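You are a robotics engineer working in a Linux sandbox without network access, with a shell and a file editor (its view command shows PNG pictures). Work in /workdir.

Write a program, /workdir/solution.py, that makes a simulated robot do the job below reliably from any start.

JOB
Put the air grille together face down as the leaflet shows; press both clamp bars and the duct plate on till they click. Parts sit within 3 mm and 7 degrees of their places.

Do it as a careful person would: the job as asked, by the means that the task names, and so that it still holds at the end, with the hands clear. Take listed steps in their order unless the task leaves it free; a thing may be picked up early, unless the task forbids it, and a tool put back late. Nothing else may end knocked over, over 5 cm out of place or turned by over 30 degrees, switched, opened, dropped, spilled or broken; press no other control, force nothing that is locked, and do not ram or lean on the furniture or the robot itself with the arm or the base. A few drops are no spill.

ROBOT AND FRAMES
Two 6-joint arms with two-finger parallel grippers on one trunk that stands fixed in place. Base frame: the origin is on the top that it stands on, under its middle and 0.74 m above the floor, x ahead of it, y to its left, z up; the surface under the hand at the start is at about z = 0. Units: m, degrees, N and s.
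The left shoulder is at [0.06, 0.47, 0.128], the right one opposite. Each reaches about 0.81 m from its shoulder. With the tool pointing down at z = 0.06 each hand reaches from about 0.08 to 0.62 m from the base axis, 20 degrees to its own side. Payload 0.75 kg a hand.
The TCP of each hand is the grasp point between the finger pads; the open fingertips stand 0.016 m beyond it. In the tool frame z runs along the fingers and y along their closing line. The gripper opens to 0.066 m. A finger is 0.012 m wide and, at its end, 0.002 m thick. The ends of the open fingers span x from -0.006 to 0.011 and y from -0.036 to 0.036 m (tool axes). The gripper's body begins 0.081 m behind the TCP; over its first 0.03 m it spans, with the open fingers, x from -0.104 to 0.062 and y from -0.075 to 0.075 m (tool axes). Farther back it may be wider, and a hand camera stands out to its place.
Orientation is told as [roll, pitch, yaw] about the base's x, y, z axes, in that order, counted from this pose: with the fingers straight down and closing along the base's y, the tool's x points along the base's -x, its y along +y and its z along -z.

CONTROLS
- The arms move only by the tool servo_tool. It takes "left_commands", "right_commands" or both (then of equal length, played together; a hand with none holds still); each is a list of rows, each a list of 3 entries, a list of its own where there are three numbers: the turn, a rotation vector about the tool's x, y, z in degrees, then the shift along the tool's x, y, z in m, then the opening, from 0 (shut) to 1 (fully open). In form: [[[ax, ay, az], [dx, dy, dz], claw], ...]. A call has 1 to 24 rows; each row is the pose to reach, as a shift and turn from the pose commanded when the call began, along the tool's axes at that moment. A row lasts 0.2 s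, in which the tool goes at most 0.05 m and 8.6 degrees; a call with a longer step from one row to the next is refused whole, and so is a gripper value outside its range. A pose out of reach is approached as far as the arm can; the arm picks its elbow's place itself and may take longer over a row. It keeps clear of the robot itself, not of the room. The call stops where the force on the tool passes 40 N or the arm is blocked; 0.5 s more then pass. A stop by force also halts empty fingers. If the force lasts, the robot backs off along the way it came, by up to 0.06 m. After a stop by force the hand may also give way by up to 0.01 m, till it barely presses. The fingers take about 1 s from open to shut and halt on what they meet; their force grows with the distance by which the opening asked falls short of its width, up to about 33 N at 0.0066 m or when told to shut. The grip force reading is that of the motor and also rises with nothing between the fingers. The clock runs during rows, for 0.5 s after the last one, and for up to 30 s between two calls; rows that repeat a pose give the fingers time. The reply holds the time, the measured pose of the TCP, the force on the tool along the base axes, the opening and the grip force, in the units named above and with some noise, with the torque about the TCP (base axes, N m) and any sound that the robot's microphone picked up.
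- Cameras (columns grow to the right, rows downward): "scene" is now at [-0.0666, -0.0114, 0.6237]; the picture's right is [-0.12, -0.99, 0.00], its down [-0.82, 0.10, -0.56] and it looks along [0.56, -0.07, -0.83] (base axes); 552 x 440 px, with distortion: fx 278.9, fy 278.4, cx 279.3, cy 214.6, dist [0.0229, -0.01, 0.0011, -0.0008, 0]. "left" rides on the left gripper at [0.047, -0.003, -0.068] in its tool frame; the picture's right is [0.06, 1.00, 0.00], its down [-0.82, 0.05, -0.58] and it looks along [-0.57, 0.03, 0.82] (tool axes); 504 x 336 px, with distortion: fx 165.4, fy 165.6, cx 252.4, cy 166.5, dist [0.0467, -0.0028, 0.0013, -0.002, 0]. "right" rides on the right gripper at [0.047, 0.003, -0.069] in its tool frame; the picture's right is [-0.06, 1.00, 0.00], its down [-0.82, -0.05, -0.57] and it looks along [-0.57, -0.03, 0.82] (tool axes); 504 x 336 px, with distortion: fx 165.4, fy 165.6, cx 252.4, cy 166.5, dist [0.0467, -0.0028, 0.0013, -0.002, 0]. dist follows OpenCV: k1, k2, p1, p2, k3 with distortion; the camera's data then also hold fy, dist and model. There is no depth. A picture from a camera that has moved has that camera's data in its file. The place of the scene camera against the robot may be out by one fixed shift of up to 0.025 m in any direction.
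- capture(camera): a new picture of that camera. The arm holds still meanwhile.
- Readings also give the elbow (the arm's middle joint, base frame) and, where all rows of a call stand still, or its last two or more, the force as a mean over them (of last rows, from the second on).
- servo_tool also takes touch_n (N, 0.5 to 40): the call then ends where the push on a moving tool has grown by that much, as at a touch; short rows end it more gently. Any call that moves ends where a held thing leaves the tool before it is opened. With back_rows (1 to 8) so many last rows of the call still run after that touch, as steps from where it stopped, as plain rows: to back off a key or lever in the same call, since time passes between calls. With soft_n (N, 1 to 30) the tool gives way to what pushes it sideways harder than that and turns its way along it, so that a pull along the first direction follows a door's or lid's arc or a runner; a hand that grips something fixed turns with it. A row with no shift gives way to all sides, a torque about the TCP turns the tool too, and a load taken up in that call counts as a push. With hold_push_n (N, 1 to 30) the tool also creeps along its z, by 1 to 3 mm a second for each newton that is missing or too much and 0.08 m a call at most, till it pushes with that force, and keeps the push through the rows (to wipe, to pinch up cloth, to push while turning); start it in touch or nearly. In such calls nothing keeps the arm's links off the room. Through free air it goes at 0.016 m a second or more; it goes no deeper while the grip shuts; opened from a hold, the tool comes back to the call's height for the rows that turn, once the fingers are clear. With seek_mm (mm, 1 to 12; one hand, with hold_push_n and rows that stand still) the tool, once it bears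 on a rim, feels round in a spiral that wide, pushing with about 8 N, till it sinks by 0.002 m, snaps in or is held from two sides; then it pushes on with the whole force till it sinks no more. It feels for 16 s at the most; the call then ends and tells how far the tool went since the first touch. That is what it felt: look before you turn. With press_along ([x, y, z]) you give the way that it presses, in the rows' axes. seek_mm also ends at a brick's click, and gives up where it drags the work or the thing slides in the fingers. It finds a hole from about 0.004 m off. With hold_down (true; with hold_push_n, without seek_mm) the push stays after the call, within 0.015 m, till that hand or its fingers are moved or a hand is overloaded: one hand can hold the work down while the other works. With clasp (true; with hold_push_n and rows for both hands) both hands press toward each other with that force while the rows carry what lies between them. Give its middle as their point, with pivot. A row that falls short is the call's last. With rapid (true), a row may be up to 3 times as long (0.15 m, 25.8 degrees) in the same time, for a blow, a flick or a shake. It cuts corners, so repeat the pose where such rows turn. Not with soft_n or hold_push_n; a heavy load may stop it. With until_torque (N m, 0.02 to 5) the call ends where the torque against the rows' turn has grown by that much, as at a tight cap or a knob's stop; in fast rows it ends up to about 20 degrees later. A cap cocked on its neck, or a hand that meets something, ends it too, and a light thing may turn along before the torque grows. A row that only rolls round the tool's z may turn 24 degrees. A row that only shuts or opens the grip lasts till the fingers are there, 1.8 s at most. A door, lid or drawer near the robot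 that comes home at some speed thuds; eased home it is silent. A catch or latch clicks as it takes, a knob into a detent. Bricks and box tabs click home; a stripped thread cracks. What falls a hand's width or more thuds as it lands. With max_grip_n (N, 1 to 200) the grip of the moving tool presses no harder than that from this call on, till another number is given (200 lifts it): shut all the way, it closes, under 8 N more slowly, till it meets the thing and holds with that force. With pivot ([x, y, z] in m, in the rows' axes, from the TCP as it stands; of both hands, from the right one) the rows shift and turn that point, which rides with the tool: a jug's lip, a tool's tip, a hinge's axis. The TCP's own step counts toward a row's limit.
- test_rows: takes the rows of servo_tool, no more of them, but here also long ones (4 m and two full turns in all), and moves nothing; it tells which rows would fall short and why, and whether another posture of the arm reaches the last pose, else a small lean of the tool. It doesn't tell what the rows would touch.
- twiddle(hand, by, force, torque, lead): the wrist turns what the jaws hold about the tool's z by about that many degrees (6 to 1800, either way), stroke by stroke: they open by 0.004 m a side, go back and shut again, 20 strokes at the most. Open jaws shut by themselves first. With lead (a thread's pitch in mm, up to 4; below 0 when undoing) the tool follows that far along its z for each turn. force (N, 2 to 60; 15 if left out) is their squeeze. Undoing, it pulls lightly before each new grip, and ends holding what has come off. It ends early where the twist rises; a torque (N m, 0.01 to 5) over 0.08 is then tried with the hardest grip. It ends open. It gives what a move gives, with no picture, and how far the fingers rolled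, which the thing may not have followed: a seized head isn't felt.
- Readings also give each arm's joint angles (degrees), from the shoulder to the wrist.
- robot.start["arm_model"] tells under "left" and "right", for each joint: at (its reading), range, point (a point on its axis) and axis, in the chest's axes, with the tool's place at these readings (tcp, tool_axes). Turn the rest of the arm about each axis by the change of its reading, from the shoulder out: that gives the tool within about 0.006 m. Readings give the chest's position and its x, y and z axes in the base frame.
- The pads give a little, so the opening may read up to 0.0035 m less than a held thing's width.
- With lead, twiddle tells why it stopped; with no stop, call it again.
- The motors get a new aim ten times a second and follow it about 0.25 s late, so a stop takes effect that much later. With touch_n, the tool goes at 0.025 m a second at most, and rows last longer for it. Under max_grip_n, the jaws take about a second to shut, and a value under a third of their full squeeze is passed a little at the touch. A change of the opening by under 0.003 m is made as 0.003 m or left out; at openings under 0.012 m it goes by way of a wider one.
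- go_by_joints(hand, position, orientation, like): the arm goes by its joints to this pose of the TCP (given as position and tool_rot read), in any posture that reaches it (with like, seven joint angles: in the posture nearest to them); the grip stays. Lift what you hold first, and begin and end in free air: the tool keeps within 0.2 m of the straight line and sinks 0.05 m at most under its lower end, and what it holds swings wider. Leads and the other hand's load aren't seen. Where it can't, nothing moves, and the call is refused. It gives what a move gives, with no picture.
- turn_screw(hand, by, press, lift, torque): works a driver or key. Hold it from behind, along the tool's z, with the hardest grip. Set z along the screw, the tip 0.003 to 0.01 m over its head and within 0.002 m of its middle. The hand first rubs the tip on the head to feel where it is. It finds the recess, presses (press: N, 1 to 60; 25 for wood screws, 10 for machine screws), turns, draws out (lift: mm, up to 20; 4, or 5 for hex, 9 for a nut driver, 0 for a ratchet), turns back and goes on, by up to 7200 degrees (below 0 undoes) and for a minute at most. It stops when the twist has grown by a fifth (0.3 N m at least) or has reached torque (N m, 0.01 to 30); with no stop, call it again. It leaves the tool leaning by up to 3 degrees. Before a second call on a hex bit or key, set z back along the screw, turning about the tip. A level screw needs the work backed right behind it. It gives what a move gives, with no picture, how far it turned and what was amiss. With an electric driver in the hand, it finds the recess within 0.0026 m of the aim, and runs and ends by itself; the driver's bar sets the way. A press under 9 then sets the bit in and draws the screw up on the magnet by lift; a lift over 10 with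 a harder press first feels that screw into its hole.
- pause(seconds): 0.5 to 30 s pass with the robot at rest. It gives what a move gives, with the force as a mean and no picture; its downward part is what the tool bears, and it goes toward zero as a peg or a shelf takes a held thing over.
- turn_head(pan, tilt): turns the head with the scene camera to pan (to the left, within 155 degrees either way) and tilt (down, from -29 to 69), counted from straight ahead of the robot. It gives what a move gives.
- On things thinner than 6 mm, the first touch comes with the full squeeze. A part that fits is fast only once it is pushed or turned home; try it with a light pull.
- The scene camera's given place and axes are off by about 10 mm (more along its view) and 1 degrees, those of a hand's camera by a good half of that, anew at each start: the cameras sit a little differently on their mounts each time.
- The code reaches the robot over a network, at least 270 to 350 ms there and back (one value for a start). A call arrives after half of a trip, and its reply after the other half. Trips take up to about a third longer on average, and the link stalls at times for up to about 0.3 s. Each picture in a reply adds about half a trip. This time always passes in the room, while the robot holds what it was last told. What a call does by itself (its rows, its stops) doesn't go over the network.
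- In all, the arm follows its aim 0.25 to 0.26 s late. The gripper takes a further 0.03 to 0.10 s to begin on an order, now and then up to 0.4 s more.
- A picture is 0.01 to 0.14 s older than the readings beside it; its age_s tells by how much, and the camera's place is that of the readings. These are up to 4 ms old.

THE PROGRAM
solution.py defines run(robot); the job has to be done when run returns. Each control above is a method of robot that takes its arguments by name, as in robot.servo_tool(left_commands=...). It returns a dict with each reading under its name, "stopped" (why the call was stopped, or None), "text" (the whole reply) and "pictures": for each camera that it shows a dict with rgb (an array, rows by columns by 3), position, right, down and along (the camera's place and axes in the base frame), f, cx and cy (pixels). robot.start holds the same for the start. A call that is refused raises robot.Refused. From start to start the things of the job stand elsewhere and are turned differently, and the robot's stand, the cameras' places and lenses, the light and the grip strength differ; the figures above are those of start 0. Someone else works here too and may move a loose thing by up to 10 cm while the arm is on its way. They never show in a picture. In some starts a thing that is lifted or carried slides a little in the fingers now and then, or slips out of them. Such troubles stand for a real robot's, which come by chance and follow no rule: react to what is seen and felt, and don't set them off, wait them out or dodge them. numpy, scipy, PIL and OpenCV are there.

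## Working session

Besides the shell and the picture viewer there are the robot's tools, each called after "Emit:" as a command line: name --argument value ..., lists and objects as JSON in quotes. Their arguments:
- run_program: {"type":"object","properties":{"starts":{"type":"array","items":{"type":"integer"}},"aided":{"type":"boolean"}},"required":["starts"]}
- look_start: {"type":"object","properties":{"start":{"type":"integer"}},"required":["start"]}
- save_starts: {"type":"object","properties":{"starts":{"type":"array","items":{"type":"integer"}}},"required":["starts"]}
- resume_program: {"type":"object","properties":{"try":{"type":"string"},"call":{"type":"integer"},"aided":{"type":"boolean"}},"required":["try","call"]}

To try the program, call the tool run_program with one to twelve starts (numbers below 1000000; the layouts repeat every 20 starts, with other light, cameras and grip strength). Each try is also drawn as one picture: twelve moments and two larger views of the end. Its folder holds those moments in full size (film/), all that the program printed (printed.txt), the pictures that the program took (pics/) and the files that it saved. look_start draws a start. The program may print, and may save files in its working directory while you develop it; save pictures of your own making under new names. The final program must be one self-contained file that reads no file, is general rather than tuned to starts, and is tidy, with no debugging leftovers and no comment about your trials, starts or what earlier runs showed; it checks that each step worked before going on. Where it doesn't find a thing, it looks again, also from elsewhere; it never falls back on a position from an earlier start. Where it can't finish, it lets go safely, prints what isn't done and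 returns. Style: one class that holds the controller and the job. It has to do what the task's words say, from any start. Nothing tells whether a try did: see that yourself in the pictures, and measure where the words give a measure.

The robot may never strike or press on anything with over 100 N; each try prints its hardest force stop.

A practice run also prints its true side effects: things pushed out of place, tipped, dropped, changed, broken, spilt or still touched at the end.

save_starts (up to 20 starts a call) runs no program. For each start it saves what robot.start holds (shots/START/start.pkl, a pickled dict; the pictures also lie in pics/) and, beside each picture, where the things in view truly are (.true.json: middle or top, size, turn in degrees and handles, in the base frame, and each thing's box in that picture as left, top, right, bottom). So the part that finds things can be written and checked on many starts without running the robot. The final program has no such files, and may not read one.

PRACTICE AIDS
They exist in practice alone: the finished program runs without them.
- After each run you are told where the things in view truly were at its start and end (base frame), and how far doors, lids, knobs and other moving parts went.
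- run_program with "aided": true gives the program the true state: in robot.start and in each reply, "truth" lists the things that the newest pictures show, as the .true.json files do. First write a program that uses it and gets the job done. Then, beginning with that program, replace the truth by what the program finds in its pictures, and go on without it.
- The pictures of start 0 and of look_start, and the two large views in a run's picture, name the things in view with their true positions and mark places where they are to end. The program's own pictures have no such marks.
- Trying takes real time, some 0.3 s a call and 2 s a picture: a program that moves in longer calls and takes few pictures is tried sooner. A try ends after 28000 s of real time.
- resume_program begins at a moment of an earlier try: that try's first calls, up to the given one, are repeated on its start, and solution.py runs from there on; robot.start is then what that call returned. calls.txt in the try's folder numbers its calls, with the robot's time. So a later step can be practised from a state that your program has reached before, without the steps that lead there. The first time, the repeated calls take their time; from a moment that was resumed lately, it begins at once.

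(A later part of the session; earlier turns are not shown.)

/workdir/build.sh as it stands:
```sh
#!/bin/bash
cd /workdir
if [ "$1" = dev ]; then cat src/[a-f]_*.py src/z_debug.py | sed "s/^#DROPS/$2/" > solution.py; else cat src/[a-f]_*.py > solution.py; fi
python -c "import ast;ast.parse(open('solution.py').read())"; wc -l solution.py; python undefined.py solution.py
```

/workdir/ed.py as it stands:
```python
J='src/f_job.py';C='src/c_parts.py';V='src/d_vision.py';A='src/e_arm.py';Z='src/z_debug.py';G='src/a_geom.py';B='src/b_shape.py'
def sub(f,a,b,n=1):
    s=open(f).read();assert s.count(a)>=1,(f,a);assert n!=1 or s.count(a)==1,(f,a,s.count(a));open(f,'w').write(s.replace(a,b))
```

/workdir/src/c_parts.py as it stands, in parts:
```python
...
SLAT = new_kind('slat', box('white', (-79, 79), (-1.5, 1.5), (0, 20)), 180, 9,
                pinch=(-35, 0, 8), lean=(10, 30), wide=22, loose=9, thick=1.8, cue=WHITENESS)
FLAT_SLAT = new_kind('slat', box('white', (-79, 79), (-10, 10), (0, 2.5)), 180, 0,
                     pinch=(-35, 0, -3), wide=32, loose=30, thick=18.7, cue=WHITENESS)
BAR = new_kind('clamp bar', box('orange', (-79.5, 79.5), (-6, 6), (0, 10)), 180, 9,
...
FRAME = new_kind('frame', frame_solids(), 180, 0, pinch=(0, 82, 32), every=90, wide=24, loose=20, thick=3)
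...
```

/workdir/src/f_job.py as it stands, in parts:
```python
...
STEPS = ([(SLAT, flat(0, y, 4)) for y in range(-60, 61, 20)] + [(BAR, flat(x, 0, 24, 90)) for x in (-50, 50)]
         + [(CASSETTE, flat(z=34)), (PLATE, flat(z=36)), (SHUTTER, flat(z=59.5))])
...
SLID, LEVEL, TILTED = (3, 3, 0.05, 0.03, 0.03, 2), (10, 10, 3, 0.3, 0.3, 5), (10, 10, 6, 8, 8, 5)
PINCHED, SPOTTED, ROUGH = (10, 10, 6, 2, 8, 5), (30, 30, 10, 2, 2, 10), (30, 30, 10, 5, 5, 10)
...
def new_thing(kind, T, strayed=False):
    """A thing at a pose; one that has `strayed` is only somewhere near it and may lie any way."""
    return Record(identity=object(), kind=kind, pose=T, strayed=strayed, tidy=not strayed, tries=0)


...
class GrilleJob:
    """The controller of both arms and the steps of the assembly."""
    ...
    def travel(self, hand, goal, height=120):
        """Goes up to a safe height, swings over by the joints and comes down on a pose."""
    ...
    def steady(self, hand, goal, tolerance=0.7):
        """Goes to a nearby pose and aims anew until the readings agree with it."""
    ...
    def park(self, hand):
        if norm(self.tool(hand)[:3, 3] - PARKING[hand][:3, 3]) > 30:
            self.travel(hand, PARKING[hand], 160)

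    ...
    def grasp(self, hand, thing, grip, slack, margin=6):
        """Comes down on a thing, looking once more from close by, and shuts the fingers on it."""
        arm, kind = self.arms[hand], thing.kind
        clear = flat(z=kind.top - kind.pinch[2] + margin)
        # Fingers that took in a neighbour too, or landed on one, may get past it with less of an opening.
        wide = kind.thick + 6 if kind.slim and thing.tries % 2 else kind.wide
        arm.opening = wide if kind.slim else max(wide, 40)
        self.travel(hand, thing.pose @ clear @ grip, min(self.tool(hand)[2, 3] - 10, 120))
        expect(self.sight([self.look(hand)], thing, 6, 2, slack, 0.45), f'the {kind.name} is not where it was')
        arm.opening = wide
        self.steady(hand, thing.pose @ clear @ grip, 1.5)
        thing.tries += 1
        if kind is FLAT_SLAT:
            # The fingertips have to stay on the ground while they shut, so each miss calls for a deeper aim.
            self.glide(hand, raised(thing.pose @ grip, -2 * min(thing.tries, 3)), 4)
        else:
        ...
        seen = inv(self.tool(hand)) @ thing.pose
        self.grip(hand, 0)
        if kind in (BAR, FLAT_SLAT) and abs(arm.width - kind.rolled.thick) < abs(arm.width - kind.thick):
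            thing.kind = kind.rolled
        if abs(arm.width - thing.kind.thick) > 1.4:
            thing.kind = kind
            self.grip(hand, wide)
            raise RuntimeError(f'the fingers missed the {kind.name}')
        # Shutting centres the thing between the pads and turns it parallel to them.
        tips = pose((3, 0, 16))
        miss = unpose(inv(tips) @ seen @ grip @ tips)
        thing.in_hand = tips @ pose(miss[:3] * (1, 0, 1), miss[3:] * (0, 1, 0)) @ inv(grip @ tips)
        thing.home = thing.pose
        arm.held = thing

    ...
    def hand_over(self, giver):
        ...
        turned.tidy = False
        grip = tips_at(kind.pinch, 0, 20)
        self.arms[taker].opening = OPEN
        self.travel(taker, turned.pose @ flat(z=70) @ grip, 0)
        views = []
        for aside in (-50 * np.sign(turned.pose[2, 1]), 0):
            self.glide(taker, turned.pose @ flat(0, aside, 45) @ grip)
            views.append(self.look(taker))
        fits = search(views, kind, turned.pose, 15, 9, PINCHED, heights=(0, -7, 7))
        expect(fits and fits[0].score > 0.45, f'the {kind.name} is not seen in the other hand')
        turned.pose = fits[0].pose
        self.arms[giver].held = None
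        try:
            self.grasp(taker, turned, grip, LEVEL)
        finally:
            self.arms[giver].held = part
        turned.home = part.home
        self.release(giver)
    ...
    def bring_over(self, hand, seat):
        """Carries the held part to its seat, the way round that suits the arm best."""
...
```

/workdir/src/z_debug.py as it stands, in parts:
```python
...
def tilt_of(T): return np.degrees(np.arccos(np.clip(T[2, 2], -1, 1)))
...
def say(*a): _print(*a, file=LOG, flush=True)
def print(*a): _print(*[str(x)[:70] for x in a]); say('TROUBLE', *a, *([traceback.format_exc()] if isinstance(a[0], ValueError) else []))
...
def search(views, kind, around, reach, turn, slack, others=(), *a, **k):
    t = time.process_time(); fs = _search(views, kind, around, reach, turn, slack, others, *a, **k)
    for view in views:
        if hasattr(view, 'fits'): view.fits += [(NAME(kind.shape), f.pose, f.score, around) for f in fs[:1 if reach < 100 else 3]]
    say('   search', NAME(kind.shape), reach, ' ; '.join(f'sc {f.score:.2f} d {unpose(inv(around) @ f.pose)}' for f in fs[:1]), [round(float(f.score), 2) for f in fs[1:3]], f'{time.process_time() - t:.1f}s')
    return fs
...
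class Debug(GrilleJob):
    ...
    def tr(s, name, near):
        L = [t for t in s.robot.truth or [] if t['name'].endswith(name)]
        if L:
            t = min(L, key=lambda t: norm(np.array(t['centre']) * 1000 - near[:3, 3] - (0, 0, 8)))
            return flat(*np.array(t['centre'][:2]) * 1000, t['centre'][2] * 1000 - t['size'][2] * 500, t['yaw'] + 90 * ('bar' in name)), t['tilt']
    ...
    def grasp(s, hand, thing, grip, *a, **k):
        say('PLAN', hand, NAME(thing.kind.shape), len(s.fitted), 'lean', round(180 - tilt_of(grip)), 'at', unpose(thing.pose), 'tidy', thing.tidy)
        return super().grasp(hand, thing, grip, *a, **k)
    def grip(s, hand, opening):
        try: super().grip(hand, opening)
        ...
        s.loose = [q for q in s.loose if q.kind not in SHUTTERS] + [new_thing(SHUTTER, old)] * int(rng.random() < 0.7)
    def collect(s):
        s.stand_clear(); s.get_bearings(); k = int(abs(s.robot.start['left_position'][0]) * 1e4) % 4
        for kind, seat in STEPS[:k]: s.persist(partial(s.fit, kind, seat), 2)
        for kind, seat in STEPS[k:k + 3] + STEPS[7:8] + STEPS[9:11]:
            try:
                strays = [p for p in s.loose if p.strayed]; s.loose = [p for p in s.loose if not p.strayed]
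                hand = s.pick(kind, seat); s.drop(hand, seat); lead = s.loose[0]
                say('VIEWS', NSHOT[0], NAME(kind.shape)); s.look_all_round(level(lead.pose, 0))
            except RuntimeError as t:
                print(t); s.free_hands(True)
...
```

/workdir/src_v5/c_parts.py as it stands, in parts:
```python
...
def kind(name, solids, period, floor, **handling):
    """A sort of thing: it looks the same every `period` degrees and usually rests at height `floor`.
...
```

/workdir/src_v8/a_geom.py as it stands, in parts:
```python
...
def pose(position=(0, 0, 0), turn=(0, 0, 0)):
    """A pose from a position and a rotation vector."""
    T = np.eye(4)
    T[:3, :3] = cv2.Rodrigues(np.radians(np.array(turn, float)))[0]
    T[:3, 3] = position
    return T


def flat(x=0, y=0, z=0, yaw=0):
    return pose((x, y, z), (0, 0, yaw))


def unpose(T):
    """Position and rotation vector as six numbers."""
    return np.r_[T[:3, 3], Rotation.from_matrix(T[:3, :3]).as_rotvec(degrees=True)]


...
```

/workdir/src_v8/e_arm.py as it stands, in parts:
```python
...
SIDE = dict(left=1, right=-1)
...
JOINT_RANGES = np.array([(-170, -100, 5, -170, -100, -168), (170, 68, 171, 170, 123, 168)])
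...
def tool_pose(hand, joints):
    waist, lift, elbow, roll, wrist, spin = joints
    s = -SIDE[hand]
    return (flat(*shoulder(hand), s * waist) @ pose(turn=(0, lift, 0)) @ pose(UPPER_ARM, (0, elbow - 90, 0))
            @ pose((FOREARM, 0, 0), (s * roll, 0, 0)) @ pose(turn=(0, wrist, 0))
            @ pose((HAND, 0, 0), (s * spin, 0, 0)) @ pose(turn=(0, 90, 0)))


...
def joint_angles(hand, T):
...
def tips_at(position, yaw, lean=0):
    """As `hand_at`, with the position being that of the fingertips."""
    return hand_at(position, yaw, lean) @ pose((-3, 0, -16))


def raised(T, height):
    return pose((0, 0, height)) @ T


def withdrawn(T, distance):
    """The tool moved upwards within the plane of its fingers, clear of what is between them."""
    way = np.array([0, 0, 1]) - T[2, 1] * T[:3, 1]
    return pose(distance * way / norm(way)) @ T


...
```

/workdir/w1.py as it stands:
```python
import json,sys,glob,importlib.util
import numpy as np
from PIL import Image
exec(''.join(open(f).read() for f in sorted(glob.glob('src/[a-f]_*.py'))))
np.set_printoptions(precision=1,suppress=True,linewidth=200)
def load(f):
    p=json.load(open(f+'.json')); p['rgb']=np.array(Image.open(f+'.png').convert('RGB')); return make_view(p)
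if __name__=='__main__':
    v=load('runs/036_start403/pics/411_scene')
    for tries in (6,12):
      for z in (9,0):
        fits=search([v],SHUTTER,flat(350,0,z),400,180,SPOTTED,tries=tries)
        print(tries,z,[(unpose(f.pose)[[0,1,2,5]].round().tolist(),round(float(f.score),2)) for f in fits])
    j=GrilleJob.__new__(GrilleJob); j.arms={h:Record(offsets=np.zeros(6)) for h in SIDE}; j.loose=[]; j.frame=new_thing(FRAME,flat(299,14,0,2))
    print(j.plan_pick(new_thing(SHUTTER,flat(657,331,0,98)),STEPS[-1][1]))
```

```bash
cd /workdir && cat > w3.py <<'E'
from w1 import *
import pickle,re
def shots(r):
    f=open(f'runs/{r}/shots.pk','rb');S=[]
    while 1:
        try: S.append(pickle.load(f))
        except EOFError: return S
for r,call in (('039_start402',343),('039_start402',458),('039_start404',506)):
    S=[s for s in shots(r) if s['call']<call][-1]; txt=open(f'runs/{r}/dev.txt').read()
    j=GrilleJob.__new__(GrilleJob); j.loose=[]; j.frame=new_thing(FRAME,S['frame']); j.fitted=S['fitted']
    j.arms={h:Record(offsets=np.array(re.findall(rf'offsets {h} \[(.*?)\]',txt)[-1].split(),float),held=None) for h in SIDE}
    P=[f[1] for f in S['fits']][-1]; grip=tips_at(SLAT.pinch,0,20); p=new_thing(SLAT,P); p.in_hand=inv(grip); j.arms['right'].held=p
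    tools={'right':P@grip,'left':withdrawn(S['tools']['left'],60)}
    j.tool=lambda h:tools[h]
    def follow(hand,path,settle=2):
        path=np.array(path); T=[tool_pose(hand,q) for q in np.clip(path,*JOINT_RANGES)]
        st=np.array([[norm(unpose(inv(a)@b)[:3]),norm(unpose(inv(a)@b)[3:])] for a,b in zip(T,T[1:])])
        rv=np.array([unpose(inv(T[0])@t)[3:] for t in T])
        print(hand,len(path),'max step',st.max(0),st.argmax(0),'rotvec diff',norm(np.diff(rv,axis=0),axis=1)[15:24],'total',norm(rv,axis=1)[15:24]); print(path[0],path[-1]); tools[hand]=T[-1]
    j.follow=follow; j.measure=lambda *a,**k:0; j.shift_frame=lambda f:0
    j.park('left'); j.bring_over('right',STEPS[len(S['fitted'])][1])
E
python w3.py
```

```text
left 14 max step [34.1  4.9] [9 1] rotvec diff [] total []
[ 54.4   0.4 108.9  40.6  40.6  31.1] [ 19.9 -29.5 121.3   0.1  90.    1.5]
right 20 max step [20.  6.] [18 15] rotvec diff [6.1 0.2 0.2 0.2] total [79.7 85.3 85.5 85.6 85.8]
[  43.1   24.6   83.4   55.8   66.1 -162.1] [ 54.   28.8  77.   19.9  60.3 -53.9]
left 14 max step [34.3  4.9] [9 1] rotvec diff [] total []
[ 54.5   0.8 109.   41.   40.4  30.6] [ 19.9 -29.5 121.3   0.1  90.    1.5]
right 21 max step [20.   5.8] [19 16] rotvec diff [5.9 5.9 0.2 0.2 0.2] total [76.7 82.2 87.6 87.8 87.9 88.1]
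[  43.4   25.    83.    55.8   65.9 -164.5] [ 52.5  30.6  74.4  20.2  61.8 -55.3]
left 14 max step [34.3  5. ] [9 1] rotvec diff [] total []
[ 56.8  -0.7 109.2  35.8  38.9  26.8] [ 23.  -29.7 121.5  -4.   87.4  -3.2]
right 22 max step [21.1  5.8] [19 17] rotvec diff [5.8 5.9 5.9 0.1 0.1 0.1] total [76.2 81.7 87.2 92.7 92.7 92.7 92.7]
[  44.3   24.2   83.4   50.6   66.9 -161. ] [ 50.1  28.5  78.4  16.2  64.1 -52.3]
```

```bash
cd /workdir && python - <<'E'
from ed import *
sub(C,"pinch=(-35, 0, -3), wide=32","pinch=(-24, 0, -3), wide=32")
sub(J,'''        clear = flat(z=kind.top - kind.pinch[2] + margin)
''','''        clear = flat(z=kind.top - kind.pinch[2] + margin)
        if kind is FLAT_SLAT:
            # Of a slat that leans on something, the fingers reach both edges only if they lean less than it does.
            grip = pose(turn=(-np.degrees(np.arcsin(thing.pose[2, 1])) / 2, 0, 0)) @ grip
''')
sub(J,'''        # Shutting centres the thing between the pads and turns it parallel to them.
''','''        # Shutting centres the thing between the pads and turns it parallel to them.
''')
sub(J,'''pose(miss[:3] * (1, 0, 1), miss[3:] * (0, 1, 0)) @ inv(grip @ tips)
''','''pose(miss[:3] * (1, 0, 1), miss[3:] * (0, 1, 0)) @ inv(grip @ tips)
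''')
sub(J,'''        fits = search(views, kind, turned.pose, 15, 9, PINCHED, heights=(0, -7, 7))
''','''        slack, tilts = (TILTED, ((0, 0), (-12, 0), (12, 0))) if kind is SLAT else (PINCHED, ((0, 0),))
        fits = search(views, kind, turned.pose, 15, 9, slack, heights=(0, -7, 7), tilts=tilts)
''')
sub(Z,"    def collect(s):\n",'''    def follow(s, hand, path, settle=2):
        aim = s.arms[hand].aim
        try: super().follow(hand, path, settle)
        except s.robot.Refused:
            say('REFUSED PATH', hand, joint_angles(hand, aim), '\\n', np.array(path)); raise
    def collect(s):
''')
sub(Z,"        return super().grasp(hand, thing, grip, *a, **k)\n","        if thing.pose[2, 3] > 100: say('   HANDOVER', s.tr('slat', thing.pose) and s.tr('slat', thing.pose)[1], 'est tilt', round(tilt_of(thing.pose)))\n        return super().grasp(hand, thing, grip, *a, **k)\n")
E
./build.sh dev "MODE = 'topple'"; grep -n "def grasp" -A36 src/f_job.py
```

```text
1643 solution.py
undefined []
no attr [] unused methods [] unused globals [] long []
417:    def grasp(self, hand, thing, grip, slack, margin=6):
418-        """Comes down on a thing, looking once more from close by, and shuts the fingers on it."""
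419-        arm, kind = self.arms[hand], thing.kind
420-        clear = flat(z=kind.top - kind.pinch[2] + margin)
421-        if kind is FLAT_SLAT:
422-            # Of a slat that leans on something, the fingers reach both edges only if they lean less than it does.
423-            grip = pose(turn=(-np.degrees(np.arcsin(thing.pose[2, 1])) / 2, 0, 0)) @ grip
424-        # Fingers that took in a neighbour too, or landed on one, may get past it with less of an opening.
425-        wide = kind.thick + 6 if kind.slim and thing.tries % 2 else kind.wide
426-        arm.opening = wide if kind.slim else max(wide, 40)
427-        self.travel(hand, thing.pose @ clear @ grip, min(self.tool(hand)[2, 3] - 10, 120))
428-        expect(self.sight([self.look(hand)], thing, 6, 2, slack, 0.45), f'the {kind.name} is not where it was')
429-        arm.opening = wide
430-        self.steady(hand, thing.pose @ clear @ grip, 1.5)
431-        thing.tries += 1
432-        if kind is FLAT_SLAT:
433-            # The fingertips have to stay on the ground while they shut, so each miss calls for a deeper aim.
434-            self.glide(hand, raised(thing.pose @ grip, -2 * min(thing.tries, 3)), 4)
435-        else:
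436-            self.steady(hand, thing.pose @ grip, 1)
437-        seen = inv(self.tool(hand)) @ thing.pose
438-        self.grip(hand, 0)
439-        if kind in (BAR, FLAT_SLAT) and abs(arm.width - kind.rolled.thick) < abs(arm.width - kind.thick):
440-            thing.kind = kind.rolled
441-        if abs(arm.width - thing.kind.thick) > 1.4:
442-            thing.kind = kind
443-            self.grip(hand, wide)
444-            raise RuntimeError(f'the fingers missed the {kind.name}')
445-        # Shutting centres the thing between the pads and turns it parallel to them.
446-        tips = pose((3, 0, 16))
447-        miss = unpose(inv(tips) @ seen @ grip @ tips)
448-        thing.in_hand = tips @ pose(miss[:3] * (1, 0, 1), miss[3:] * (0, 1, 0)) @ inv(grip @ tips)
449-        thing.home = thing.pose
450-        arm.held = thing
451-
452-    def release(self, hand):
453-        arm = self.arms[hand]
```

```bash
cd /workdir && python - <<'E'
from ed import *
sub(J,'''        if kind is FLAT_SLAT:
            # Of a slat that leans on something, the fingers reach both edges only if they lean less than it does.
            grip = pose(turn=(-np.degrees(np.arcsin(thing.pose[2, 1])) / 2, 0, 0)) @ grip
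''','''        # Of a slat that leans on something, the fingers reach both edges only if they lean less than it does.
        aim = pose(turn=(-np.degrees(thing.pose[2, 1]) / 2, 0, 0)) @ grip if kind is FLAT_SLAT else grip
''')
sub(J,"self.travel(hand, thing.pose @ clear @ grip, min(","self.travel(hand, thing.pose @ clear @ aim, min(")
sub(J,"self.steady(hand, thing.pose @ clear @ grip, 1.5)","self.steady(hand, thing.pose @ clear @ aim, 1.5)")
sub(J,"raised(thing.pose @ grip, -2 * min","raised(thing.pose @ aim, -2 * min")
sub(J,"            self.steady(hand, thing.pose @ grip, 1)\n","            self.steady(hand, thing.pose @ aim, 1)\n")
sub(J,'''        # Shutting centres the thing between the pads and turns it parallel to them.
        tips = pose((3, 0, 16))
''','''        # Shutting centres the thing between the pads and, unless they meet only its edges, turns it parallel to them.
        tips, kept = pose((3, 0, 16)), (thing.kind is FLAT_SLAT, 1, 0)
''')
sub(J,"miss[3:] * (0, 1, 0))","miss[3:] * kept)")
E
./build.sh dev "MODE = 'topple'"
```

```text
1642 solution.py
undefined []
no attr [] unused methods [] unused globals [] long []
```

Emit:
run_program --starts '[400,402,404,405]' --aided true

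```text
start 400: the program ran to its end; ended at 1996 s after 742 calls; force stops 0; side effects: none; picture: runs/040_start400/film.png
truly, at the start (base frame, m): grille frame middle [0.335, 0.02, 0.022], turned -84.0 degrees; grille slat middle [0.225, 0.27, 0.019], turned -90.0 degrees; grille slat middle [0.253, 0.27, 0.019], turned -90.0 degrees; grille slat middle [0.281, 0.27, 0.019], turned -90.0 degrees; grille slat middle [0.309, 0.27, 0.019], turned -90.0 degrees; grille slat middle [0.337, 0.27, 0.019], turned -90.0 degrees; grille slat middle [0.365, 0.27, 0.019], turned -90.0 degrees; grille slat middle [0.393, 0.27, 0.019], turned -90.0 degrees; filter cassette middle [0.237, -0.291, 0.021], turned 123.0 degrees; draught shutter middle [0.537, 0.302, 0.028], turned -70.0 degrees; clamp bar middle [0.427, 0.27, 0.014], turned 0.0 degrees; clamp bar middle [0.459, 0.27, 0.014], turned 0.0 degrees; duct plate middle [0.485, -0.225, 0.032], turned -90.0 degrees; grille slat board middle [0.38, 0.27, 0.009], turned -90.0 degrees; grille filter board middle [0.39, -0.225, 0.005], turned -90.0 degrees; air grille leaflet middle [0.676, 0.02, 0.133], turned -90.0 degrees
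truly, at the end (base frame, m): grille frame middle [0.342, 0.001, 0.022], turned -90.0 degrees; grille slat middle [0.283, 0.0, 0.014], turned -90.0 degrees; grille slat middle [0.332, 0.001, 0.018], turned -90.0 degrees; grille slat middle [0.321, 0.001, 0.014], turned -90.0 degrees; grille slat middle [0.343, 0.002, 0.014], turned -90.0 degrees; grille slat middle [0.362, 0.001, 0.014], turned -90.0 degrees; grille slat middle [0.402, 0.0, 0.014], turned 90.0 degrees; grille slat middle [0.382, 0.001, 0.014], turned -90.0 degrees; filter cassette middle [0.237, -0.291, 0.021], turned 123.0 degrees; draught shutter middle [0.53, 0.303, 0.028], turned -70.0 degrees; clamp bar middle [0.421, 0.271, 0.014], turned 0.0 degrees; clamp bar middle [0.453, 0.271, 0.014], turned 0.0 degrees; duct plate middle [0.485, -0.225, 0.032], turned -90.0 degrees; grille slat board middle [0.372, 0.271, 0.009], turned -90.0 degrees; grille filter board middle [0.39, -0.225, 0.005], turned -90.0 degrees
dropped on purpose
stopped in row 5 (left hand): the held thing left the tool; the comman
dropped on purpose
dropped on purpose
stopped in row 2 (left hand): the held thing left the tool; the comman
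dropped on purpose
the slat did not go in
the fingers missed the slat
the left arm fell short
the slat catches on the rim
The grille is assembled.

start 402: the program ran to its end; ended at 1610 s after 542 calls; force stops 3, the hardest at 45 N; side effects: none; picture: runs/040_start402/film.png
truly, at the start (base frame, m): grille frame middle [0.29, 0.009, 0.022], turned -78.0 degrees; grille slat middle [0.168, 0.27, 0.019], turned -86.0 degrees; grille slat middle [0.196, 0.272, 0.019], turned -86.0 degrees; grille slat middle [0.224, 0.274, 0.019], turned -86.0 degrees; grille slat middle [0.252, 0.276, 0.019], turned -86.0 degrees; grille slat middle [0.28, 0.277, 0.019], turned -86.0 degrees; grille slat middle [0.308, 0.279, 0.019], turned -86.0 degrees; grille slat middle [0.336, 0.281, 0.019], turned -86.0 degrees; filter cassette middle [0.247, -0.25, 0.021], turned -89.0 degrees; draught shutter middle [0.46, 0.288, 0.028], turned -86.0 degrees; clamp bar middle [0.37, 0.283, 0.014], turned 4.0 degrees; clamp bar middle [0.402, 0.285, 0.014], turned 4.0 degrees; duct plate middle [0.442, -0.247, 0.032], turned -89.0 degrees; grille filter board middle [0.347, -0.249, 0.005], turned -89.0 degrees; grille slat board middle [0.323, 0.28, 0.009], turned -86.0 degrees; air grille leaflet middle [0.628, 0.002, 0.133], turned -89.0 degrees
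truly, at the end (base frame, m): grille frame middle [0.29, 0.013, 0.022], turned -78.0 degrees; grille slat middle [0.29, 0.012, 0.014], turned -78.0 degrees; grille slat middle [0.329, 0.02, 0.014], turned 102.0 degrees; grille slat middle [0.231, 0.001, 0.014], turned -78.0 degrees; grille slat middle [0.251, 0.004, 0.014], turned -78.0 degrees; grille slat middle [0.27, 0.009, 0.014], turned -78.0 degrees; grille slat middle [0.349, 0.025, 0.014], turned 102.0 degrees; grille slat middle [0.31, 0.016, 0.014], turned -78.0 degrees; filter cassette middle [0.247, -0.25, 0.021], turned -89.0 degrees; draught shutter middle [0.454, 0.287, 0.028], turned -87.0 degrees; clamp bar middle [0.365, 0.283, 0.014], turned 3.0 degrees; clamp bar middle [0.397, 0.285, 0.014], turned 3.0 degrees; duct plate middle [0.442, -0.247, 0.032], turned -89.0 degrees; grille slat board middle [0.316, 0.28, 0.009], turned -87.0 degrees; grille filter board middle [0.347, -0.249, 0.005], turned -89.0 degrees
dropped on purpose
the fingers missed the slat
stopped in row 4 (left hand): the force on the tool passed its limit a
the fingers missed the slat
the fingers missed the slat
stopped in row 4 (left hand): the force on the tool passed its limit a
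the fingers missed the slat
dropped on purpose
the fingers missed the slat
dropped on purpose
stopped in row 4 (left hand): the held thing left the tool; the comman
stopped in row 9 (left hand): the force on the tool passed its limit a
row 17 steps farther than a row can; nothing moved
The grille is assembled.

start 404: the program ran to its end; ended at 1820 s after 693 calls; force stops 0; side effects: none; picture: runs/040_start404/film.png
truly, at the start (base frame, m): grille frame middle [0.292, -0.018, 0.022], turned -83.0 degrees; grille slat middle [0.166, 0.238, 0.019], turned -89.0 degrees; grille slat middle [0.194, 0.239, 0.019], turned -89.0 degrees; grille slat middle [0.222, 0.239, 0.019], turned -89.0 degrees; grille slat middle [0.25, 0.239, 0.019], turned -89.0 degrees; grille slat middle [0.278, 0.24, 0.019], turned -89.0 degrees; grille slat middle [0.306, 0.24, 0.019], turned -89.0 degrees; grille slat middle [0.334, 0.24, 0.019], turned -89.0 degrees; filter cassette middle [0.198, -0.26, 0.021], turned -23.0 degrees; draught shutter middle [0.481, 0.264, 0.028], turned -170.0 degrees; clamp bar middle [0.368, 0.241, 0.014], turned 1.0 degrees; clamp bar middle [0.4, 0.241, 0.014], turned 1.0 degrees; duct plate middle [0.435, -0.275, 0.032], turned -90.0 degrees; grille slat board middle [0.321, 0.24, 0.009], turned -89.0 degrees; air grille leaflet middle [0.626, -0.03, 0.133], turned -90.0 degrees; grille filter board middle [0.34, -0.275, 0.005], turned -90.0 degrees
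truly, at the end (base frame, m): grille frame middle [0.303, -0.032, 0.022], turned -105.0 degrees; grille slat middle [0.245, -0.016, 0.014], turned -105.0 degrees; grille slat middle [0.264, -0.022, 0.014], turned -105.0 degrees; grille slat middle [0.284, -0.027, 0.014], turned -105.0 degrees; grille slat middle [0.304, -0.031, 0.014], turned -105.0 degrees; grille slat middle [0.323, -0.038, 0.014], turned -105.0 degrees; grille slat middle [0.342, -0.042, 0.014], turned -105.0 degrees; grille slat middle [0.361, -0.047, 0.014], turned -105.0 degrees; filter cassette middle [0.198, -0.26, 0.021], turned -23.0 degrees; draught shutter middle [0.485, 0.263, 0.028], turned -170.0 degrees; clamp bar middle [0.388, 0.236, 0.015], turned -4.0 degrees; clamp bar middle [0.431, 0.206, 0.014], turned 1.0 degrees; duct plate middle [0.435, -0.275, 0.032], turned -90.0 degrees; grille filter board middle [0.34, -0.275, 0.005], turned -90.0 degrees; grille slat board middle [0.325, 0.239, 0.009], turned -89.0 degrees
dropped on purpose
the frame is not where it was
row 3 steps farther than a row can; nothing moved
the frame is not where it was
row 3 steps farther than a row can; nothing moved
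the slat catches on the rim
row 3 steps farther than a row can; nothing moved
dropped on purpose
the fingers missed the slat
dropped on purpose
the slat catches on the rim
the fingers missed the slat
the fingers missed the slat
the slat has slipped out
dropped on purpose
the fingers missed the slat
The grille is assembled.

start 405: the program ran to its end; ended at 953 s after 390 calls; force stops 0; side effects: none; picture: runs/040_start405/film.png
truly, at the start (base frame, m): grille frame middle [0.285, -0.029, 0.022], turned -90.0 degrees; grille slat middle [0.171, 0.216, 0.019], turned -89.0 degrees; grille slat middle [0.199, 0.217, 0.019], turned -89.0 degrees; grille slat middle [0.227, 0.217, 0.019], turned -89.0 degrees; grille slat middle [0.255, 0.218, 0.019], turned -89.0 degrees; grille slat middle [0.283, 0.219, 0.019], turned -89.0 degrees; grille slat middle [0.311, 0.22, 0.019], turned -89.0 degrees; grille slat middle [0.339, 0.22, 0.019], turned -89.0 degrees; filter cassette middle [0.24, -0.275, 0.021], turned -90.0 degrees; draught shutter middle [0.469, 0.32, 0.028], turned 67.0 degrees; clamp bar middle [0.372, 0.221, 0.014], turned 1.0 degrees; clamp bar middle [0.404, 0.222, 0.014], turned 1.0 degrees; duct plate middle [0.435, -0.275, 0.032], turned -90.0 degrees; grille slat board middle [0.326, 0.22, 0.009], turned -89.0 degrees; grille filter board middle [0.34, -0.275, 0.005], turned -90.0 degrees; air grille leaflet middle [0.626, -0.03, 0.133], turned -90.0 degrees
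truly, at the end (base frame, m): grille frame middle [0.285, -0.029, 0.022], turned -90.0 degrees; grille slat middle [0.225, -0.028, 0.014], turned -90.0 degrees; grille slat middle [0.245, -0.03, 0.014], turned -90.0 degrees; grille slat middle [0.265, -0.029, 0.014], turned -90.0 degrees; grille slat middle [0.285, -0.028, 0.014], turned -90.0 degrees; grille slat middle [0.305, -0.029, 0.014], turned -90.0 degrees; grille slat middle [0.325, -0.028, 0.014], turned -90.0 degrees; grille slat middle [0.345, -0.029, 0.014], turned -90.0 degrees; filter cassette middle [0.24, -0.275, 0.021], turned -90.0 degrees; draught shutter middle [0.462, 0.32, 0.028], turned 67.0 degrees; clamp bar middle [0.366, 0.221, 0.014], turned 2.0 degrees; clamp bar middle [0.398, 0.222, 0.014], turned 2.0 degrees; duct plate middle [0.435, -0.275, 0.032], turned -90.0 degrees; grille filter board middle [0.34, -0.275, 0.005], turned -90.0 degrees; grille slat board middle [0.318, 0.22, 0.009], turned -88.0 degrees
dropped on purpose
the fingers missed the slat
dropped on purpose
dropped on purpose
dropped on purpose
The grille is assembled.
```

```bash
cd /workdir; cat > tp.sh <<'E'
for d in runs/$1_start*; do echo == $d; awk '/HUNT/{h=$0; print} /^PLAN/{p=$0; w=(h!=""||ho)} /HANDOVER/{ho=1; w=1; hh=$0} w&&/grip (left|right) 0 ->/{print "      ", p, "=>", $5, (ho?hh:""); w=0; h=""; ho=0} /TROUBLE/{print} /CHECK/{print substr($0,1,14), $NF}' $d/dev.txt | sed 's/>> HUNT True//; s/tidy False//; s/PLAN//; s/TROUBLE/!/; s/  */ /g' | cut -c1-115; done
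E
bash tp.sh 040; grep -A8 "REFUSED" runs/040_start402/dev.txt | head -5; grep -A30 "REFUSED" runs/040_start402/dev.txt | sed -n 14,24p; grep -B4 -A7 "REFUSED" runs/040_start404/dev.txt | head -14
```

```text
== runs/040_start400
! dropped on purpose
 FLAT_SLAT [204.8 255.2 10.1] yaw -87 tilt 1 truth [202. 258. 11.] yaw -87.0 tilt 90
 left FLAT_SLAT 0 lean 0 at [205.1 256.7 10.1 0.5 0.2 -86.9] => 19.0 
 right SLAT 0 lean 20 at [281.7 9.6 137.5 0.5 -74.3 161.9] => 2.0 HANDOVER 136 est tilt 49
 CHECK slat True
 CHECK slat True
! stopped in row 5 (left hand): the held thing left the tool; the commanded pose is now the measured one
 FLAT_SLAT [273.8 268.9 14.7] yaw -90 tilt 28 truth [269. 271. 16.] yaw -90.0 tilt 123
 left FLAT_SLAT 2 lean 0 at [272.3 271.9 14.7 23.3 -21.3 -87.7] => 18.4 
 right SLAT 2 lean 20 at [283.5 8.7 134.7 1.2 -73.3 163. ] => 1.8 HANDOVER 50 est tilt 48
 CHECK slat True
! dropped on purpose
 FLAT_SLAT [301.4 262.9 15.4] yaw -90 tilt 29 truth [297. 264. 16.] yaw -90.0 tilt 57
 left FLAT_SLAT 3 lean 0 at [300.9 275.8 13.3 23.8 -21.8 -87.5] => 18.4 
 right SLAT 3 lean 20 at [279.8 10.6 137.2 0.7 -79.7 160.1] => 2.6 HANDOVER 126 est tilt 53
 CHECK slat True
 CHECK slat True
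! dropped on purpose
 FLAT_SLAT [358.4 261.3 15.2] yaw -89 tilt 30 truth [353. 262. 16.] yaw -90.0 tilt 57
 left FLAT_SLAT 5 lean 0 at [356. 264.3 15.2 24.2 -22.2 -87.3] => 1.8 
! stopped in row 2 (left hand): the held thing left the tool; the commanded pose is now the measured one
 FLAT_SLAT [380.8 264.9 12.2] yaw -90 tilt 44 truth [378. 268. 16.] yaw -90.0 tilt 123
 FLAT_SLAT [382.6 267.3 14.5] yaw -90 tilt 27 truth [378. 268. 16.] yaw -90.0 tilt 123
 left FLAT_SLAT 5 lean 0 at [381.6 269.6 12.8 -20.9 21.7 -88.4] => 1.8 
 CHECK slat True
 FLAT_SLAT [372.8 268.7 15.5] yaw -89 tilt 29 truth [369. 269. 16.] yaw -90.0 tilt 123
 left FLAT_SLAT 6 lean 0 at [373.5 268.8 18. -22.6 22.9 -88. ] => 1.8 
! dropped on purpose
 FLAT_SLAT [374.1 275.9 18.7] yaw -84 tilt 31 truth [369. 276. 20.] yaw -85.0 tilt 124
 left FLAT_SLAT 6 lean 0 at [371.2 278.5 19.9 28.1 -19.1 -83.1] => 18.4 
 right SLAT 6 lean 20 at [293.9 5.3 133. 1.2 -73.2 162.3] => 2.2 HANDOVER 51 est tilt 49
! the slat did not go in
>> HUNT False SLAT [292.8 -52.3 38. ] yaw -84 tilt 31 truth [279. -57. 42.] yaw 78.0 tilt 52
>> HUNT False SLAT [211.7 239.6 10. ] yaw 90 tilt 0 truth [281. 0. 14.] yaw -90.0 tilt 174
>> HUNT False SLAT [189.1 281.1 19. ] yaw 90 tilt 0 truth [281. 0. 14.] yaw -90.0 tilt 174
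>> HUNT False SLAT [188.2 231.2 19. ] yaw -90 tilt 0 truth [281. 0. 14.] yaw -90.0 tilt 174
 FLAT_SLAT [286.8 -57.4 42. ] yaw -102 tilt 50 truth [279. -57. 42.] yaw 78.0 tilt 52
 right FLAT_SLAT 6 lean 5 at [ 287.1 -55.5 40.7 -54.4 21.6 -105.1] => 0.0 
! the fingers missed the slat
>> HUNT False FLAT_SLAT [287.9 -56.7 43.5] yaw -103 tilt 50 truth [289. -52. 33.] yaw 82.0 tilt 93
>> HUNT False SLAT [211.8 239.4 10. ] yaw 90 tilt 0 truth [281. 0. 14.] yaw -90.0 tilt 173
>> HUNT False SLAT [188.6 281.2 19. ] yaw 90 tilt 0 truth [281. 0. 14.] yaw -90.0 tilt 173
>> HUNT False SLAT [190.5 251.5 19. ] yaw 90 tilt 0 truth [281. 0. 14.] yaw -90.0 tilt 173
 SLAT [318.8 16.6 23.3] yaw -97 tilt 6 truth [322. 1. 14.] yaw -90.0 tilt 0
 left SLAT 6 lean 10 at [331. 27.1 14.1 5.9 0.1 -90.1] => 1.8 
! the left arm fell short
 FLAT_SLAT [297.4 -50.6 34.9] yaw -98 tilt 23 truth [289. -51. 33.] yaw 82.0 tilt 93
 right FLAT_SLAT 6 lean 0 at [298. -50.3 31.8 -21.7 -15.1 -97.6] => 18.8 
 left SLAT 6 lean 20 at [292.2 -7.4 131.4 -2.1 75.3 163.5] => 1.8 HANDOVER 51 est tilt 49
! the slat catches on the rim
 CHECK slat True
! The grille is assembled.
== runs/040_start402
! dropped on purpose
 FLAT_SLAT [181.1 275.3 12.9] yaw -88 tilt 26 truth [179. 279. 16.] yaw -86.0 tilt 57
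 left FLAT_SLAT 0 lean 0 at [183.8 277. 14.4 -20.3 20.2 -86.1] => 25.7 
! the fingers missed the slat
 SLAT [183.2 277.5 17.7] yaw -87 tilt 12 truth [181. 279. 19.] yaw -86.0 tilt 14
! stopped in row 4 (left hand): the force on the tool passed its limit at 42 N (the readings are from after the sto
 SLAT [183.2 277.4 17.2] yaw -87 tilt 11 truth [181. 279. 19.] yaw -86.0 tilt 14
 left SLAT 0 lean 15 at [182.7 276.8 10.3 -8.9 8.8 -86.5] => 8.8 
! the fingers missed the slat
! the fingers missed the slat
 SLAT [183.2 276.4 17.6] yaw -88 tilt 12 truth [181. 279. 19.] yaw -86.0 tilt 14
! stopped in row 4 (left hand): the force on the tool passed its limit at 42 N (the readings are from after the sto
 SLAT [186.9 277.3 17. ] yaw -88 tilt 10 truth [181. 279. 19.] yaw -86.0 tilt 14
 left SLAT 0 lean 10 at [188.9 278.4 9.1 7.6 -7.4 -87.2] => 8.8 
! the fingers missed the slat
 CHECK slat True
 CHECK slat True
 CHECK slat True
! dropped on purpose
 SLAT [192.7 268.1 19.6] yaw -88 tilt 0 truth [191. 268. 19.] yaw -87.0 tilt 0
 left SLAT 3 lean 10 at [184. 277. 9.1 -0.5 0. -87.5] => 8.6 
! the fingers missed the slat
 SLAT [179.9 276.4 17.8] yaw -88 tilt 7 truth [177. 278. 19.] yaw -86.0 tilt 0
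 left SLAT 3 lean 10 at [181.6 278. 10.8 6.1 -4.6 -87.2] => 1.8 
 CHECK slat True
 CHECK slat True
 SLAT [191.3 266.5 17.4] yaw -87 tilt 10 truth [187. 268. 19.] yaw -86.0 tilt 0
 left SLAT 5 lean 10 at [192.5 268.9 9.6 8.4 -7.1 -87.1] => 1.8 
! dropped on purpose
 FLAT_SLAT [185.6 269.7 17.1] yaw -94 tilt 26 truth [183. 271. 20.] yaw -93.0 tilt 60
 left FLAT_SLAT 5 lean 0 at [187.2 290.3 17.5 23.2 -17.1 -92.9] => 17.8 
! stopped in row 4 (left hand): the held thing left the tool; the commanded pose is now the measured one
 SLAT [294.4 -11.7 35.3] yaw -15 tilt 15 truth [292. -13. 34.] yaw -15.0 tilt 0
 right SLAT 5 lean 10 at [293.3 -9. 25.1 15. -2.2 -15.3] => 1.8 HANDOVER 128 est tilt 40
 CHECK slat True
 FLAT_SLAT [315.4 277.4 13. ] yaw -89 tilt 24 truth [311. 284. 16.] yaw -87.0 tilt 57
! stopped in row 9 (left hand): the force on the tool passed its limit at 45 N (the readings are from after the sto
 FLAT_SLAT [314.4 278.8 13.2] yaw -88 tilt 24 truth [311. 284. 16.] yaw -87.0 tilt 57
 left FLAT_SLAT 6 lean 0 at [314.2 281.6 17.7 -19.7 18.6 -86.6] => 18.2 
 right SLAT 6 lean 20 at [ 283.1 7.4 137.7 -1.1 72.4 -164.6] => 2.0 HANDOVER 36 est tilt 47
! row 17 steps farther than a row can; nothing moved
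 FLAT_SLAT [174.1 -33.8 3.7] yaw -86 tilt 4 truth [173. -34. 3.] yaw 95.0 tilt 95
 right FLAT_SLAT 6 lean 0 at [173.3 -33.9 3.7 4.1 -2.4 -85.4] => 18.7 
 left SLAT 6 lean 20 at [ 290.5 -5.1 131.2 0.7 -71.4 -164.6] => 2.0 HANDOVER 41 est tilt 47
 CHECK slat True
! The grille is assembled.
== runs/040_start404
! dropped on purpose
 FLAT_SLAT [151.4 240.4 12.3] yaw -88 tilt 25 truth [150. 245. 15.] yaw -89.0 tilt 65
 left FLAT_SLAT 0 lean 0 at [151.9 242.3 11.1 19.9 -18.5 -86.6] => 18.7 
 right SLAT 0 lean 20 at [286.8 7.6 134.2 -2.4 -67.8 166. ] => 1.9 HANDOVER 136 est tilt 44
! the frame is not where it was
! row 3 steps farther than a row can; nothing moved
! the frame is not where it was
! row 3 steps farther than a row can; nothing moved
! the slat catches on the rim
! row 3 steps farther than a row can; nothing moved
 CHECK slat True
 CHECK slat True
 CHECK slat True
! dropped on purpose
 FLAT_SLAT [235. 245.7 13.3] yaw -88 tilt 28 truth [234. 249. 16.] yaw -89.0 tilt 57
 left FLAT_SLAT 3 lean 5 at [233.5 256.3 13. -22.2 21.2 -86.4] => 18.4 
 right SLAT 3 lean 20 at [297.7 12. 143.4 -1.6 -81.6 159.8] => 3.6 HANDOVER 40 est tilt 54
! the fingers missed the slat
 FLAT_SLAT [236.4 245.6 13.1] yaw -88 tilt 28 truth [235. 249. 16.] yaw -89.0 tilt 57
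 left FLAT_SLAT 3 lean 15 at [235.4 256.7 12.7 -22.3 21.4 -86.4] => 18.4 
 right SLAT 3 lean 20 at [ 294.6 10.3 138.8 -1.6 63.6 -167.3] => 1.9 HANDOVER 39 est tilt 42
 CHECK slat True
 CHECK slat True
! dropped on purpose
 FLAT_SLAT [315.4 236.1 17.4] yaw -94 tilt 1 truth [313. 236. 19.] yaw -95.0 tilt 90
 left FLAT_SLAT 5 lean 0 at [315.2 238.5 16.2 -0. 0.8 -94.2] => 18.8 
 right SLAT 5 lean 20 at [289.2 7.4 133.5 -0.9 -67.7 164.1] => 1.9 HANDOVER 135 est tilt 45
! the slat catches on the rim
 FLAT_SLAT [236.2 -28.4 23.4] yaw -100 tilt 29 truth [233. -25. 14.] yaw -83.0 tilt 173
 right FLAT_SLAT 5 lean 0 at [ 237.4 -17.7 23.5 30.3 -12.8 -102.7] => 6.0 
! the fingers missed the slat
 FLAT_SLAT [258.8 23.2 37.8] yaw -107 tilt 37 truth [251. 21. 36.] yaw -110.0 tilt 125
 right FLAT_SLAT 5 lean 0 at [ 259. 22. 35.9 41.4 -15.2 -109.7] => 0.0 
! the fingers missed the slat
 FLAT_SLAT [269.5 15.2 35.9] yaw -119 tilt 47 truth [262. 16. 36.] yaw -119.0 tilt 135
 right FLAT_SLAT 5 lean 0 at [ 271. 15.4 35.1 46.2 -34.3 -117.9] => 18.4 
! the slat has slipped out
 FLAT_SLAT [212.6 68.1 6.2] yaw -121 tilt 4 truth [207. 69. 6.] yaw -122.0 tilt 92
 right FLAT_SLAT 5 lean 0 at [ 213.6 70.8 7.5 2.4 4.5 -120.4] => 18.8 
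 left SLAT 5 lean 20 at [ 288.8 -4.6 127.7 -1.1 -64.5 -167.1] => 2.0 HANDOVER 134 est tilt 42
 CHECK slat True
! dropped on purpose
 FLAT_SLAT [357.2 237.2 11.3] yaw -88 tilt 3 truth [354. 236. 11.] yaw -89.0 tilt 90
 left FLAT_SLAT 6 lean 0 at [357.1 236.1 8.3 2.3 -2.1 -88. ] => 0.0 
! the fingers missed the slat
 FLAT_SLAT [356.5 237.2 10.6] yaw -88 tilt 1 truth [354. 236. 11.] yaw -89.0 tilt 90
 left FLAT_SLAT 6 lean 0 at [356.5 235.6 9. -0.4 0.7 -88.1] => 18.8 
 right SLAT 6 lean 20 at [285.1 9.4 136.8 -1.6 -72.2 164.2] => 1.8 HANDOVER 134 est tilt 47
 CHECK slat True
! The grille is assembled.
== runs/040_start405
! dropped on purpose
 FLAT_SLAT [184. 205.2 15.9] yaw -90 tilt 18 truth [183. 209. 16.] yaw -89.0 tilt 57
 left FLAT_SLAT 0 lean 0 at [184.9 204.3 16.8 -13.8 14.3 -89.3] => 10.0 
! the fingers missed the slat
 SLAT [184.1 203.9 22.1] yaw -90 tilt 5 truth [181. 208. 19.] yaw -88.0 tilt 0
 left SLAT 0 lean 10 at [184.8 204.2 11.6 3.1 -4.6 -89.4] => 1.8 
 CHECK slat True
 CHECK slat True
 CHECK slat True
! dropped on purpose
 SLAT [238.5 218.1 18.7] yaw -90 tilt 9 truth [235. 222. 19.] yaw -88.0 tilt 0
 left SLAT 3 lean 10 at [240.2 218.9 10.9 7.8 -6.7 -89.3] => 1.8 
 CHECK slat True
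 CHECK slat True
! dropped on purpose
 FLAT_SLAT [302.7 213.6 17.8] yaw -83 tilt 1 truth [300. 218. 19.] yaw -81.0 tilt 90
 left FLAT_SLAT 5 lean 0 at [302.6 213.8 19.1 0.7 0.3 -82.6] => 18.9 
 right SLAT 5 lean 20 at [288.7 7.3 133. -2.1 -68.8 165.2] => 1.8 HANDOVER 135 est tilt 45
 CHECK slat True
! dropped on purpose
 FLAT_SLAT [338.2 223.9 18.9] yaw -96 tilt 1 truth [335. 229. 19.] yaw -95.0 tilt 90
 left FLAT_SLAT 6 lean 0 at [337.6 224.1 19.3 0.5 0.6 -95.8] => 18.8 
 right SLAT 6 lean 20 at [287.5 9.1 130.6 0.2 -70.1 165. ] => 1.8 HANDOVER 45 est tilt 46
 CHECK slat True
! The grille is assembled.
REFUSED PATH right [  43.2   22.9   84.3   58.2   64.6 -166.7] 
 [[  43.2   23.9   84.8   57.7   64.6 -166.4]
 [  44.7   27.5   78.6   54.4   67.3 -165.3]
 [  46.2   31.4   71.8   51.2   70.4 -164.2]
 [  47.6   35.7   64.2   48.1   74.  -163. ]
 [  59.9   65.8   11.8   27.4  106.5 -168.1]
 [  61.1   66.2   11.8   24.9  107.7 -171. ]
 [  62.4   66.7   11.8   22.2  108.8 -173.9]
 [  63.6   67.2   11.8   19.6  109.9 -176.9]
 [  64.7   67.7   11.8   16.8  110.8 -180. ]
 [  65.9   68.1   11.8   13.9  111.6  176.9]
 [  67.    68.6   11.8   11.   112.4  173.7]
 [  68.1   69.1   11.8    8.   113.   170.5]
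 [  69.2   69.6   11.8    5.   113.5  167.2]
 [  70.2   70.1   11.8    1.9  113.8  163.9]
 [  71.2   70.7   11.8   -1.2  114.1  160.5]
   search FRAME 12 sc 0.41 d [ 2.8  1.5  2.5  0.8  0.5 -0.9] [0.21] 0.6s
TROUBLE the frame is not where it was
>> free_hands [] {'let_go': True} #74
>> put_back ['right'] {} #77
REFUSED PATH right [ 89.9  54.2  38.1 -24.9 108.2 168. ] 
 [[  89.9   55.8   38.2  -24.6  108.3  167.9]
 [  89.9   56.1   38.4  -24.6  107.8  172.6]
 [  89.9   56.4   38.6  -24.7  107.4  177.3]
 [  89.9   56.8   38.7  -24.7  107.  -178.1]]
TROUBLE row 3 steps farther than a row can; nothing moved
>> free_hands [] {'let_go': False} #79
>> find_frame [] {} #82
--
   search FRAME 12 sc 0.41 d [ 2.1  1.6  3.5  0.8  0.4 -0.3] [0.27] 0.5s
```

```bash
cd /workdir && grep -B12 "REFUSED" runs/040_start402/dev.txt | cut -c1-160; grep -A40 "REFUSED" runs/040_start402/dev.txt | sed -n 26,41p | cut -c1-120; echo; grep -m1 -B18 "REFUSED" runs/040_start404/dev.txt | cut -c1-160; grep -n "^offsets" runs/040_start40[24]/dev.txt | tail -12
```

```text
   search FLAT_SLAT 6 sc 0.86 d [ 3.4  0.  -2.9 -0.  -0.1  0.2] [] 0.3s
  grip left 0 -> 18.2 #451 33.2
>> hand_over ['left'] {} #452
  look 129 right #458 t=1403.8 real=1080
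  look 130 right #460 t=1406.5 real=1081
   search SLAT 15 sc 0.58 d [ 6.6 -3.9  5.6 -2.1 -1.1  0. ] [0.45, 0.4] 0.6s
PLAN right SLAT 6 lean 20 at [ 283.1    7.4  137.7   -1.1   72.4 -164.6] tidy False
   HANDOVER 36 est tilt 47
  look 131 right #462 t=1409.7 real=1084
   search SLAT 6 sc 0.71 d [-0.1 -0.3 -0.1 -0.1 -0.1 -0. ] [0.25] 0.3s
  grip right 0 -> 2.0 #466 33.5
  grip left 30 -> 29.5 #467 0.0
REFUSED PATH right [  43.2   22.9   84.3   58.2   64.6 -166.7] 
TROUBLE row 17 steps farther than a row can; nothing moved
>> free_hands [] {'let_go': True} #469
>> put_back ['right'] {} #472
  grip right 9 -> 8.3 #482 0.1
>> find_frame [] {} #483
  look 132 left #487 t=1471.0 real=1113
   search FRAME 120 sc 0.87 d [-2.2  5.4 -0.2  0.3 -0.  -0.9] [0.66, 0.63] 4.7s
  look 133 right #490 t=1485.3 real=1122
  look 134 right #492 t=1489.2 real=1124
  look 135 right #494 t=1493.0 real=1125
   search FRAME 9 sc 0.79 d [0.3 1.  1.6 0.2 0.1 0.5] [] 1.7s
   search SLAT 120 sc 0.39 d [-36.2  93.    3.2   9.5  -8.8  32. ] [0.27, 0.27] 9.8s
   search FLAT_SLAT 120 sc 0.83 d [ -2.2 -15.2   2.4   4.2   1.    1.8] [0.62, 0.62] 9.6s
>> HUNT True FLAT_SLAT [174.1 -33.8   3.7] yaw -86 tilt 4 truth [173. -34.   3.] yaw 95.0 tilt 95
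  look 136 right #496 t=1517.7 real=1158
   search FLAT_SLAT 20 sc 0.95 d [-0.  -0.8  1.4  0.   0.   0.2] [0.81] 0.2s

  look 16 left #50 t=187.3 real=189
   search FLAT_SLAT 6 sc 0.95 d [ 2.3  1.1  0.4  0.  -0.   0.1] [] 0.3s
  grip left 0 -> 18.7 #53 32.5
>> hand_over ['left'] {} #54
  look 17 right #60 t=214.9 real=202
  look 18 right #62 t=217.9 real=204
   search SLAT 15 sc 0.59 d [ 5.2 -1.4  1.9  0.8  1.6 -0.5] [0.5] 0.6s
PLAN right SLAT 0 lean 20 at [286.8   7.6 134.2  -2.4 -67.8 166. ] tidy False
   HANDOVER 136 est tilt 44
  look 19 right #64 t=221.2 real=206
   search SLAT 6 sc 0.68 d [-5.8  0.4  2.2 -0.  -0.1  0.1] [0.58] 0.3s
  grip right 0 -> 1.9 #69 33.4
  grip left 30 -> 29.7 #70 0.0
  look 20 right #74 t=244.8 real=217
   search FRAME 12 sc 0.41 d [ 2.8  1.5  2.5  0.8  0.5 -0.9] [0.21] 0.6s
TROUBLE the frame is not where it was
>> free_hands [] {'let_go': True} #74
>> put_back ['right'] {} #77
REFUSED PATH right [ 89.9  54.2  38.1 -24.9 108.2 168. ] 
runs/040_start402/dev.txt:8:offsets right [ 0.  -0.1  0.4 -3.4  0.4 -0.2] True
runs/040_start402/dev.txt:14:offsets right [ 0.   0.4 -0.5 -3.5  0.7 -0.1] True
runs/040_start402/dev.txt:19:offsets left [ 0.1 -0.2 -0.2  0.  -1.4 -1.2] True
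runs/040_start402/dev.txt:25:offsets left [ 0.2 -0.4  0.2 -0.1 -1.6 -1.4] True
runs/040_start404/dev.txt:8:offsets right [ 0.  -0.5  0.3  0.3 -3.  -1.4] True
runs/040_start404/dev.txt:14:offsets right [-0.1 -0.4  0.2  0.1 -3.  -1.6] True
runs/040_start404/dev.txt:19:offsets left [-2.5 -0.2 -0.2  3.8  1.2  4.1] True
runs/040_start404/dev.txt:25:offsets left [-2.7 -0.3  0.   4.   1.   3.6] True
```

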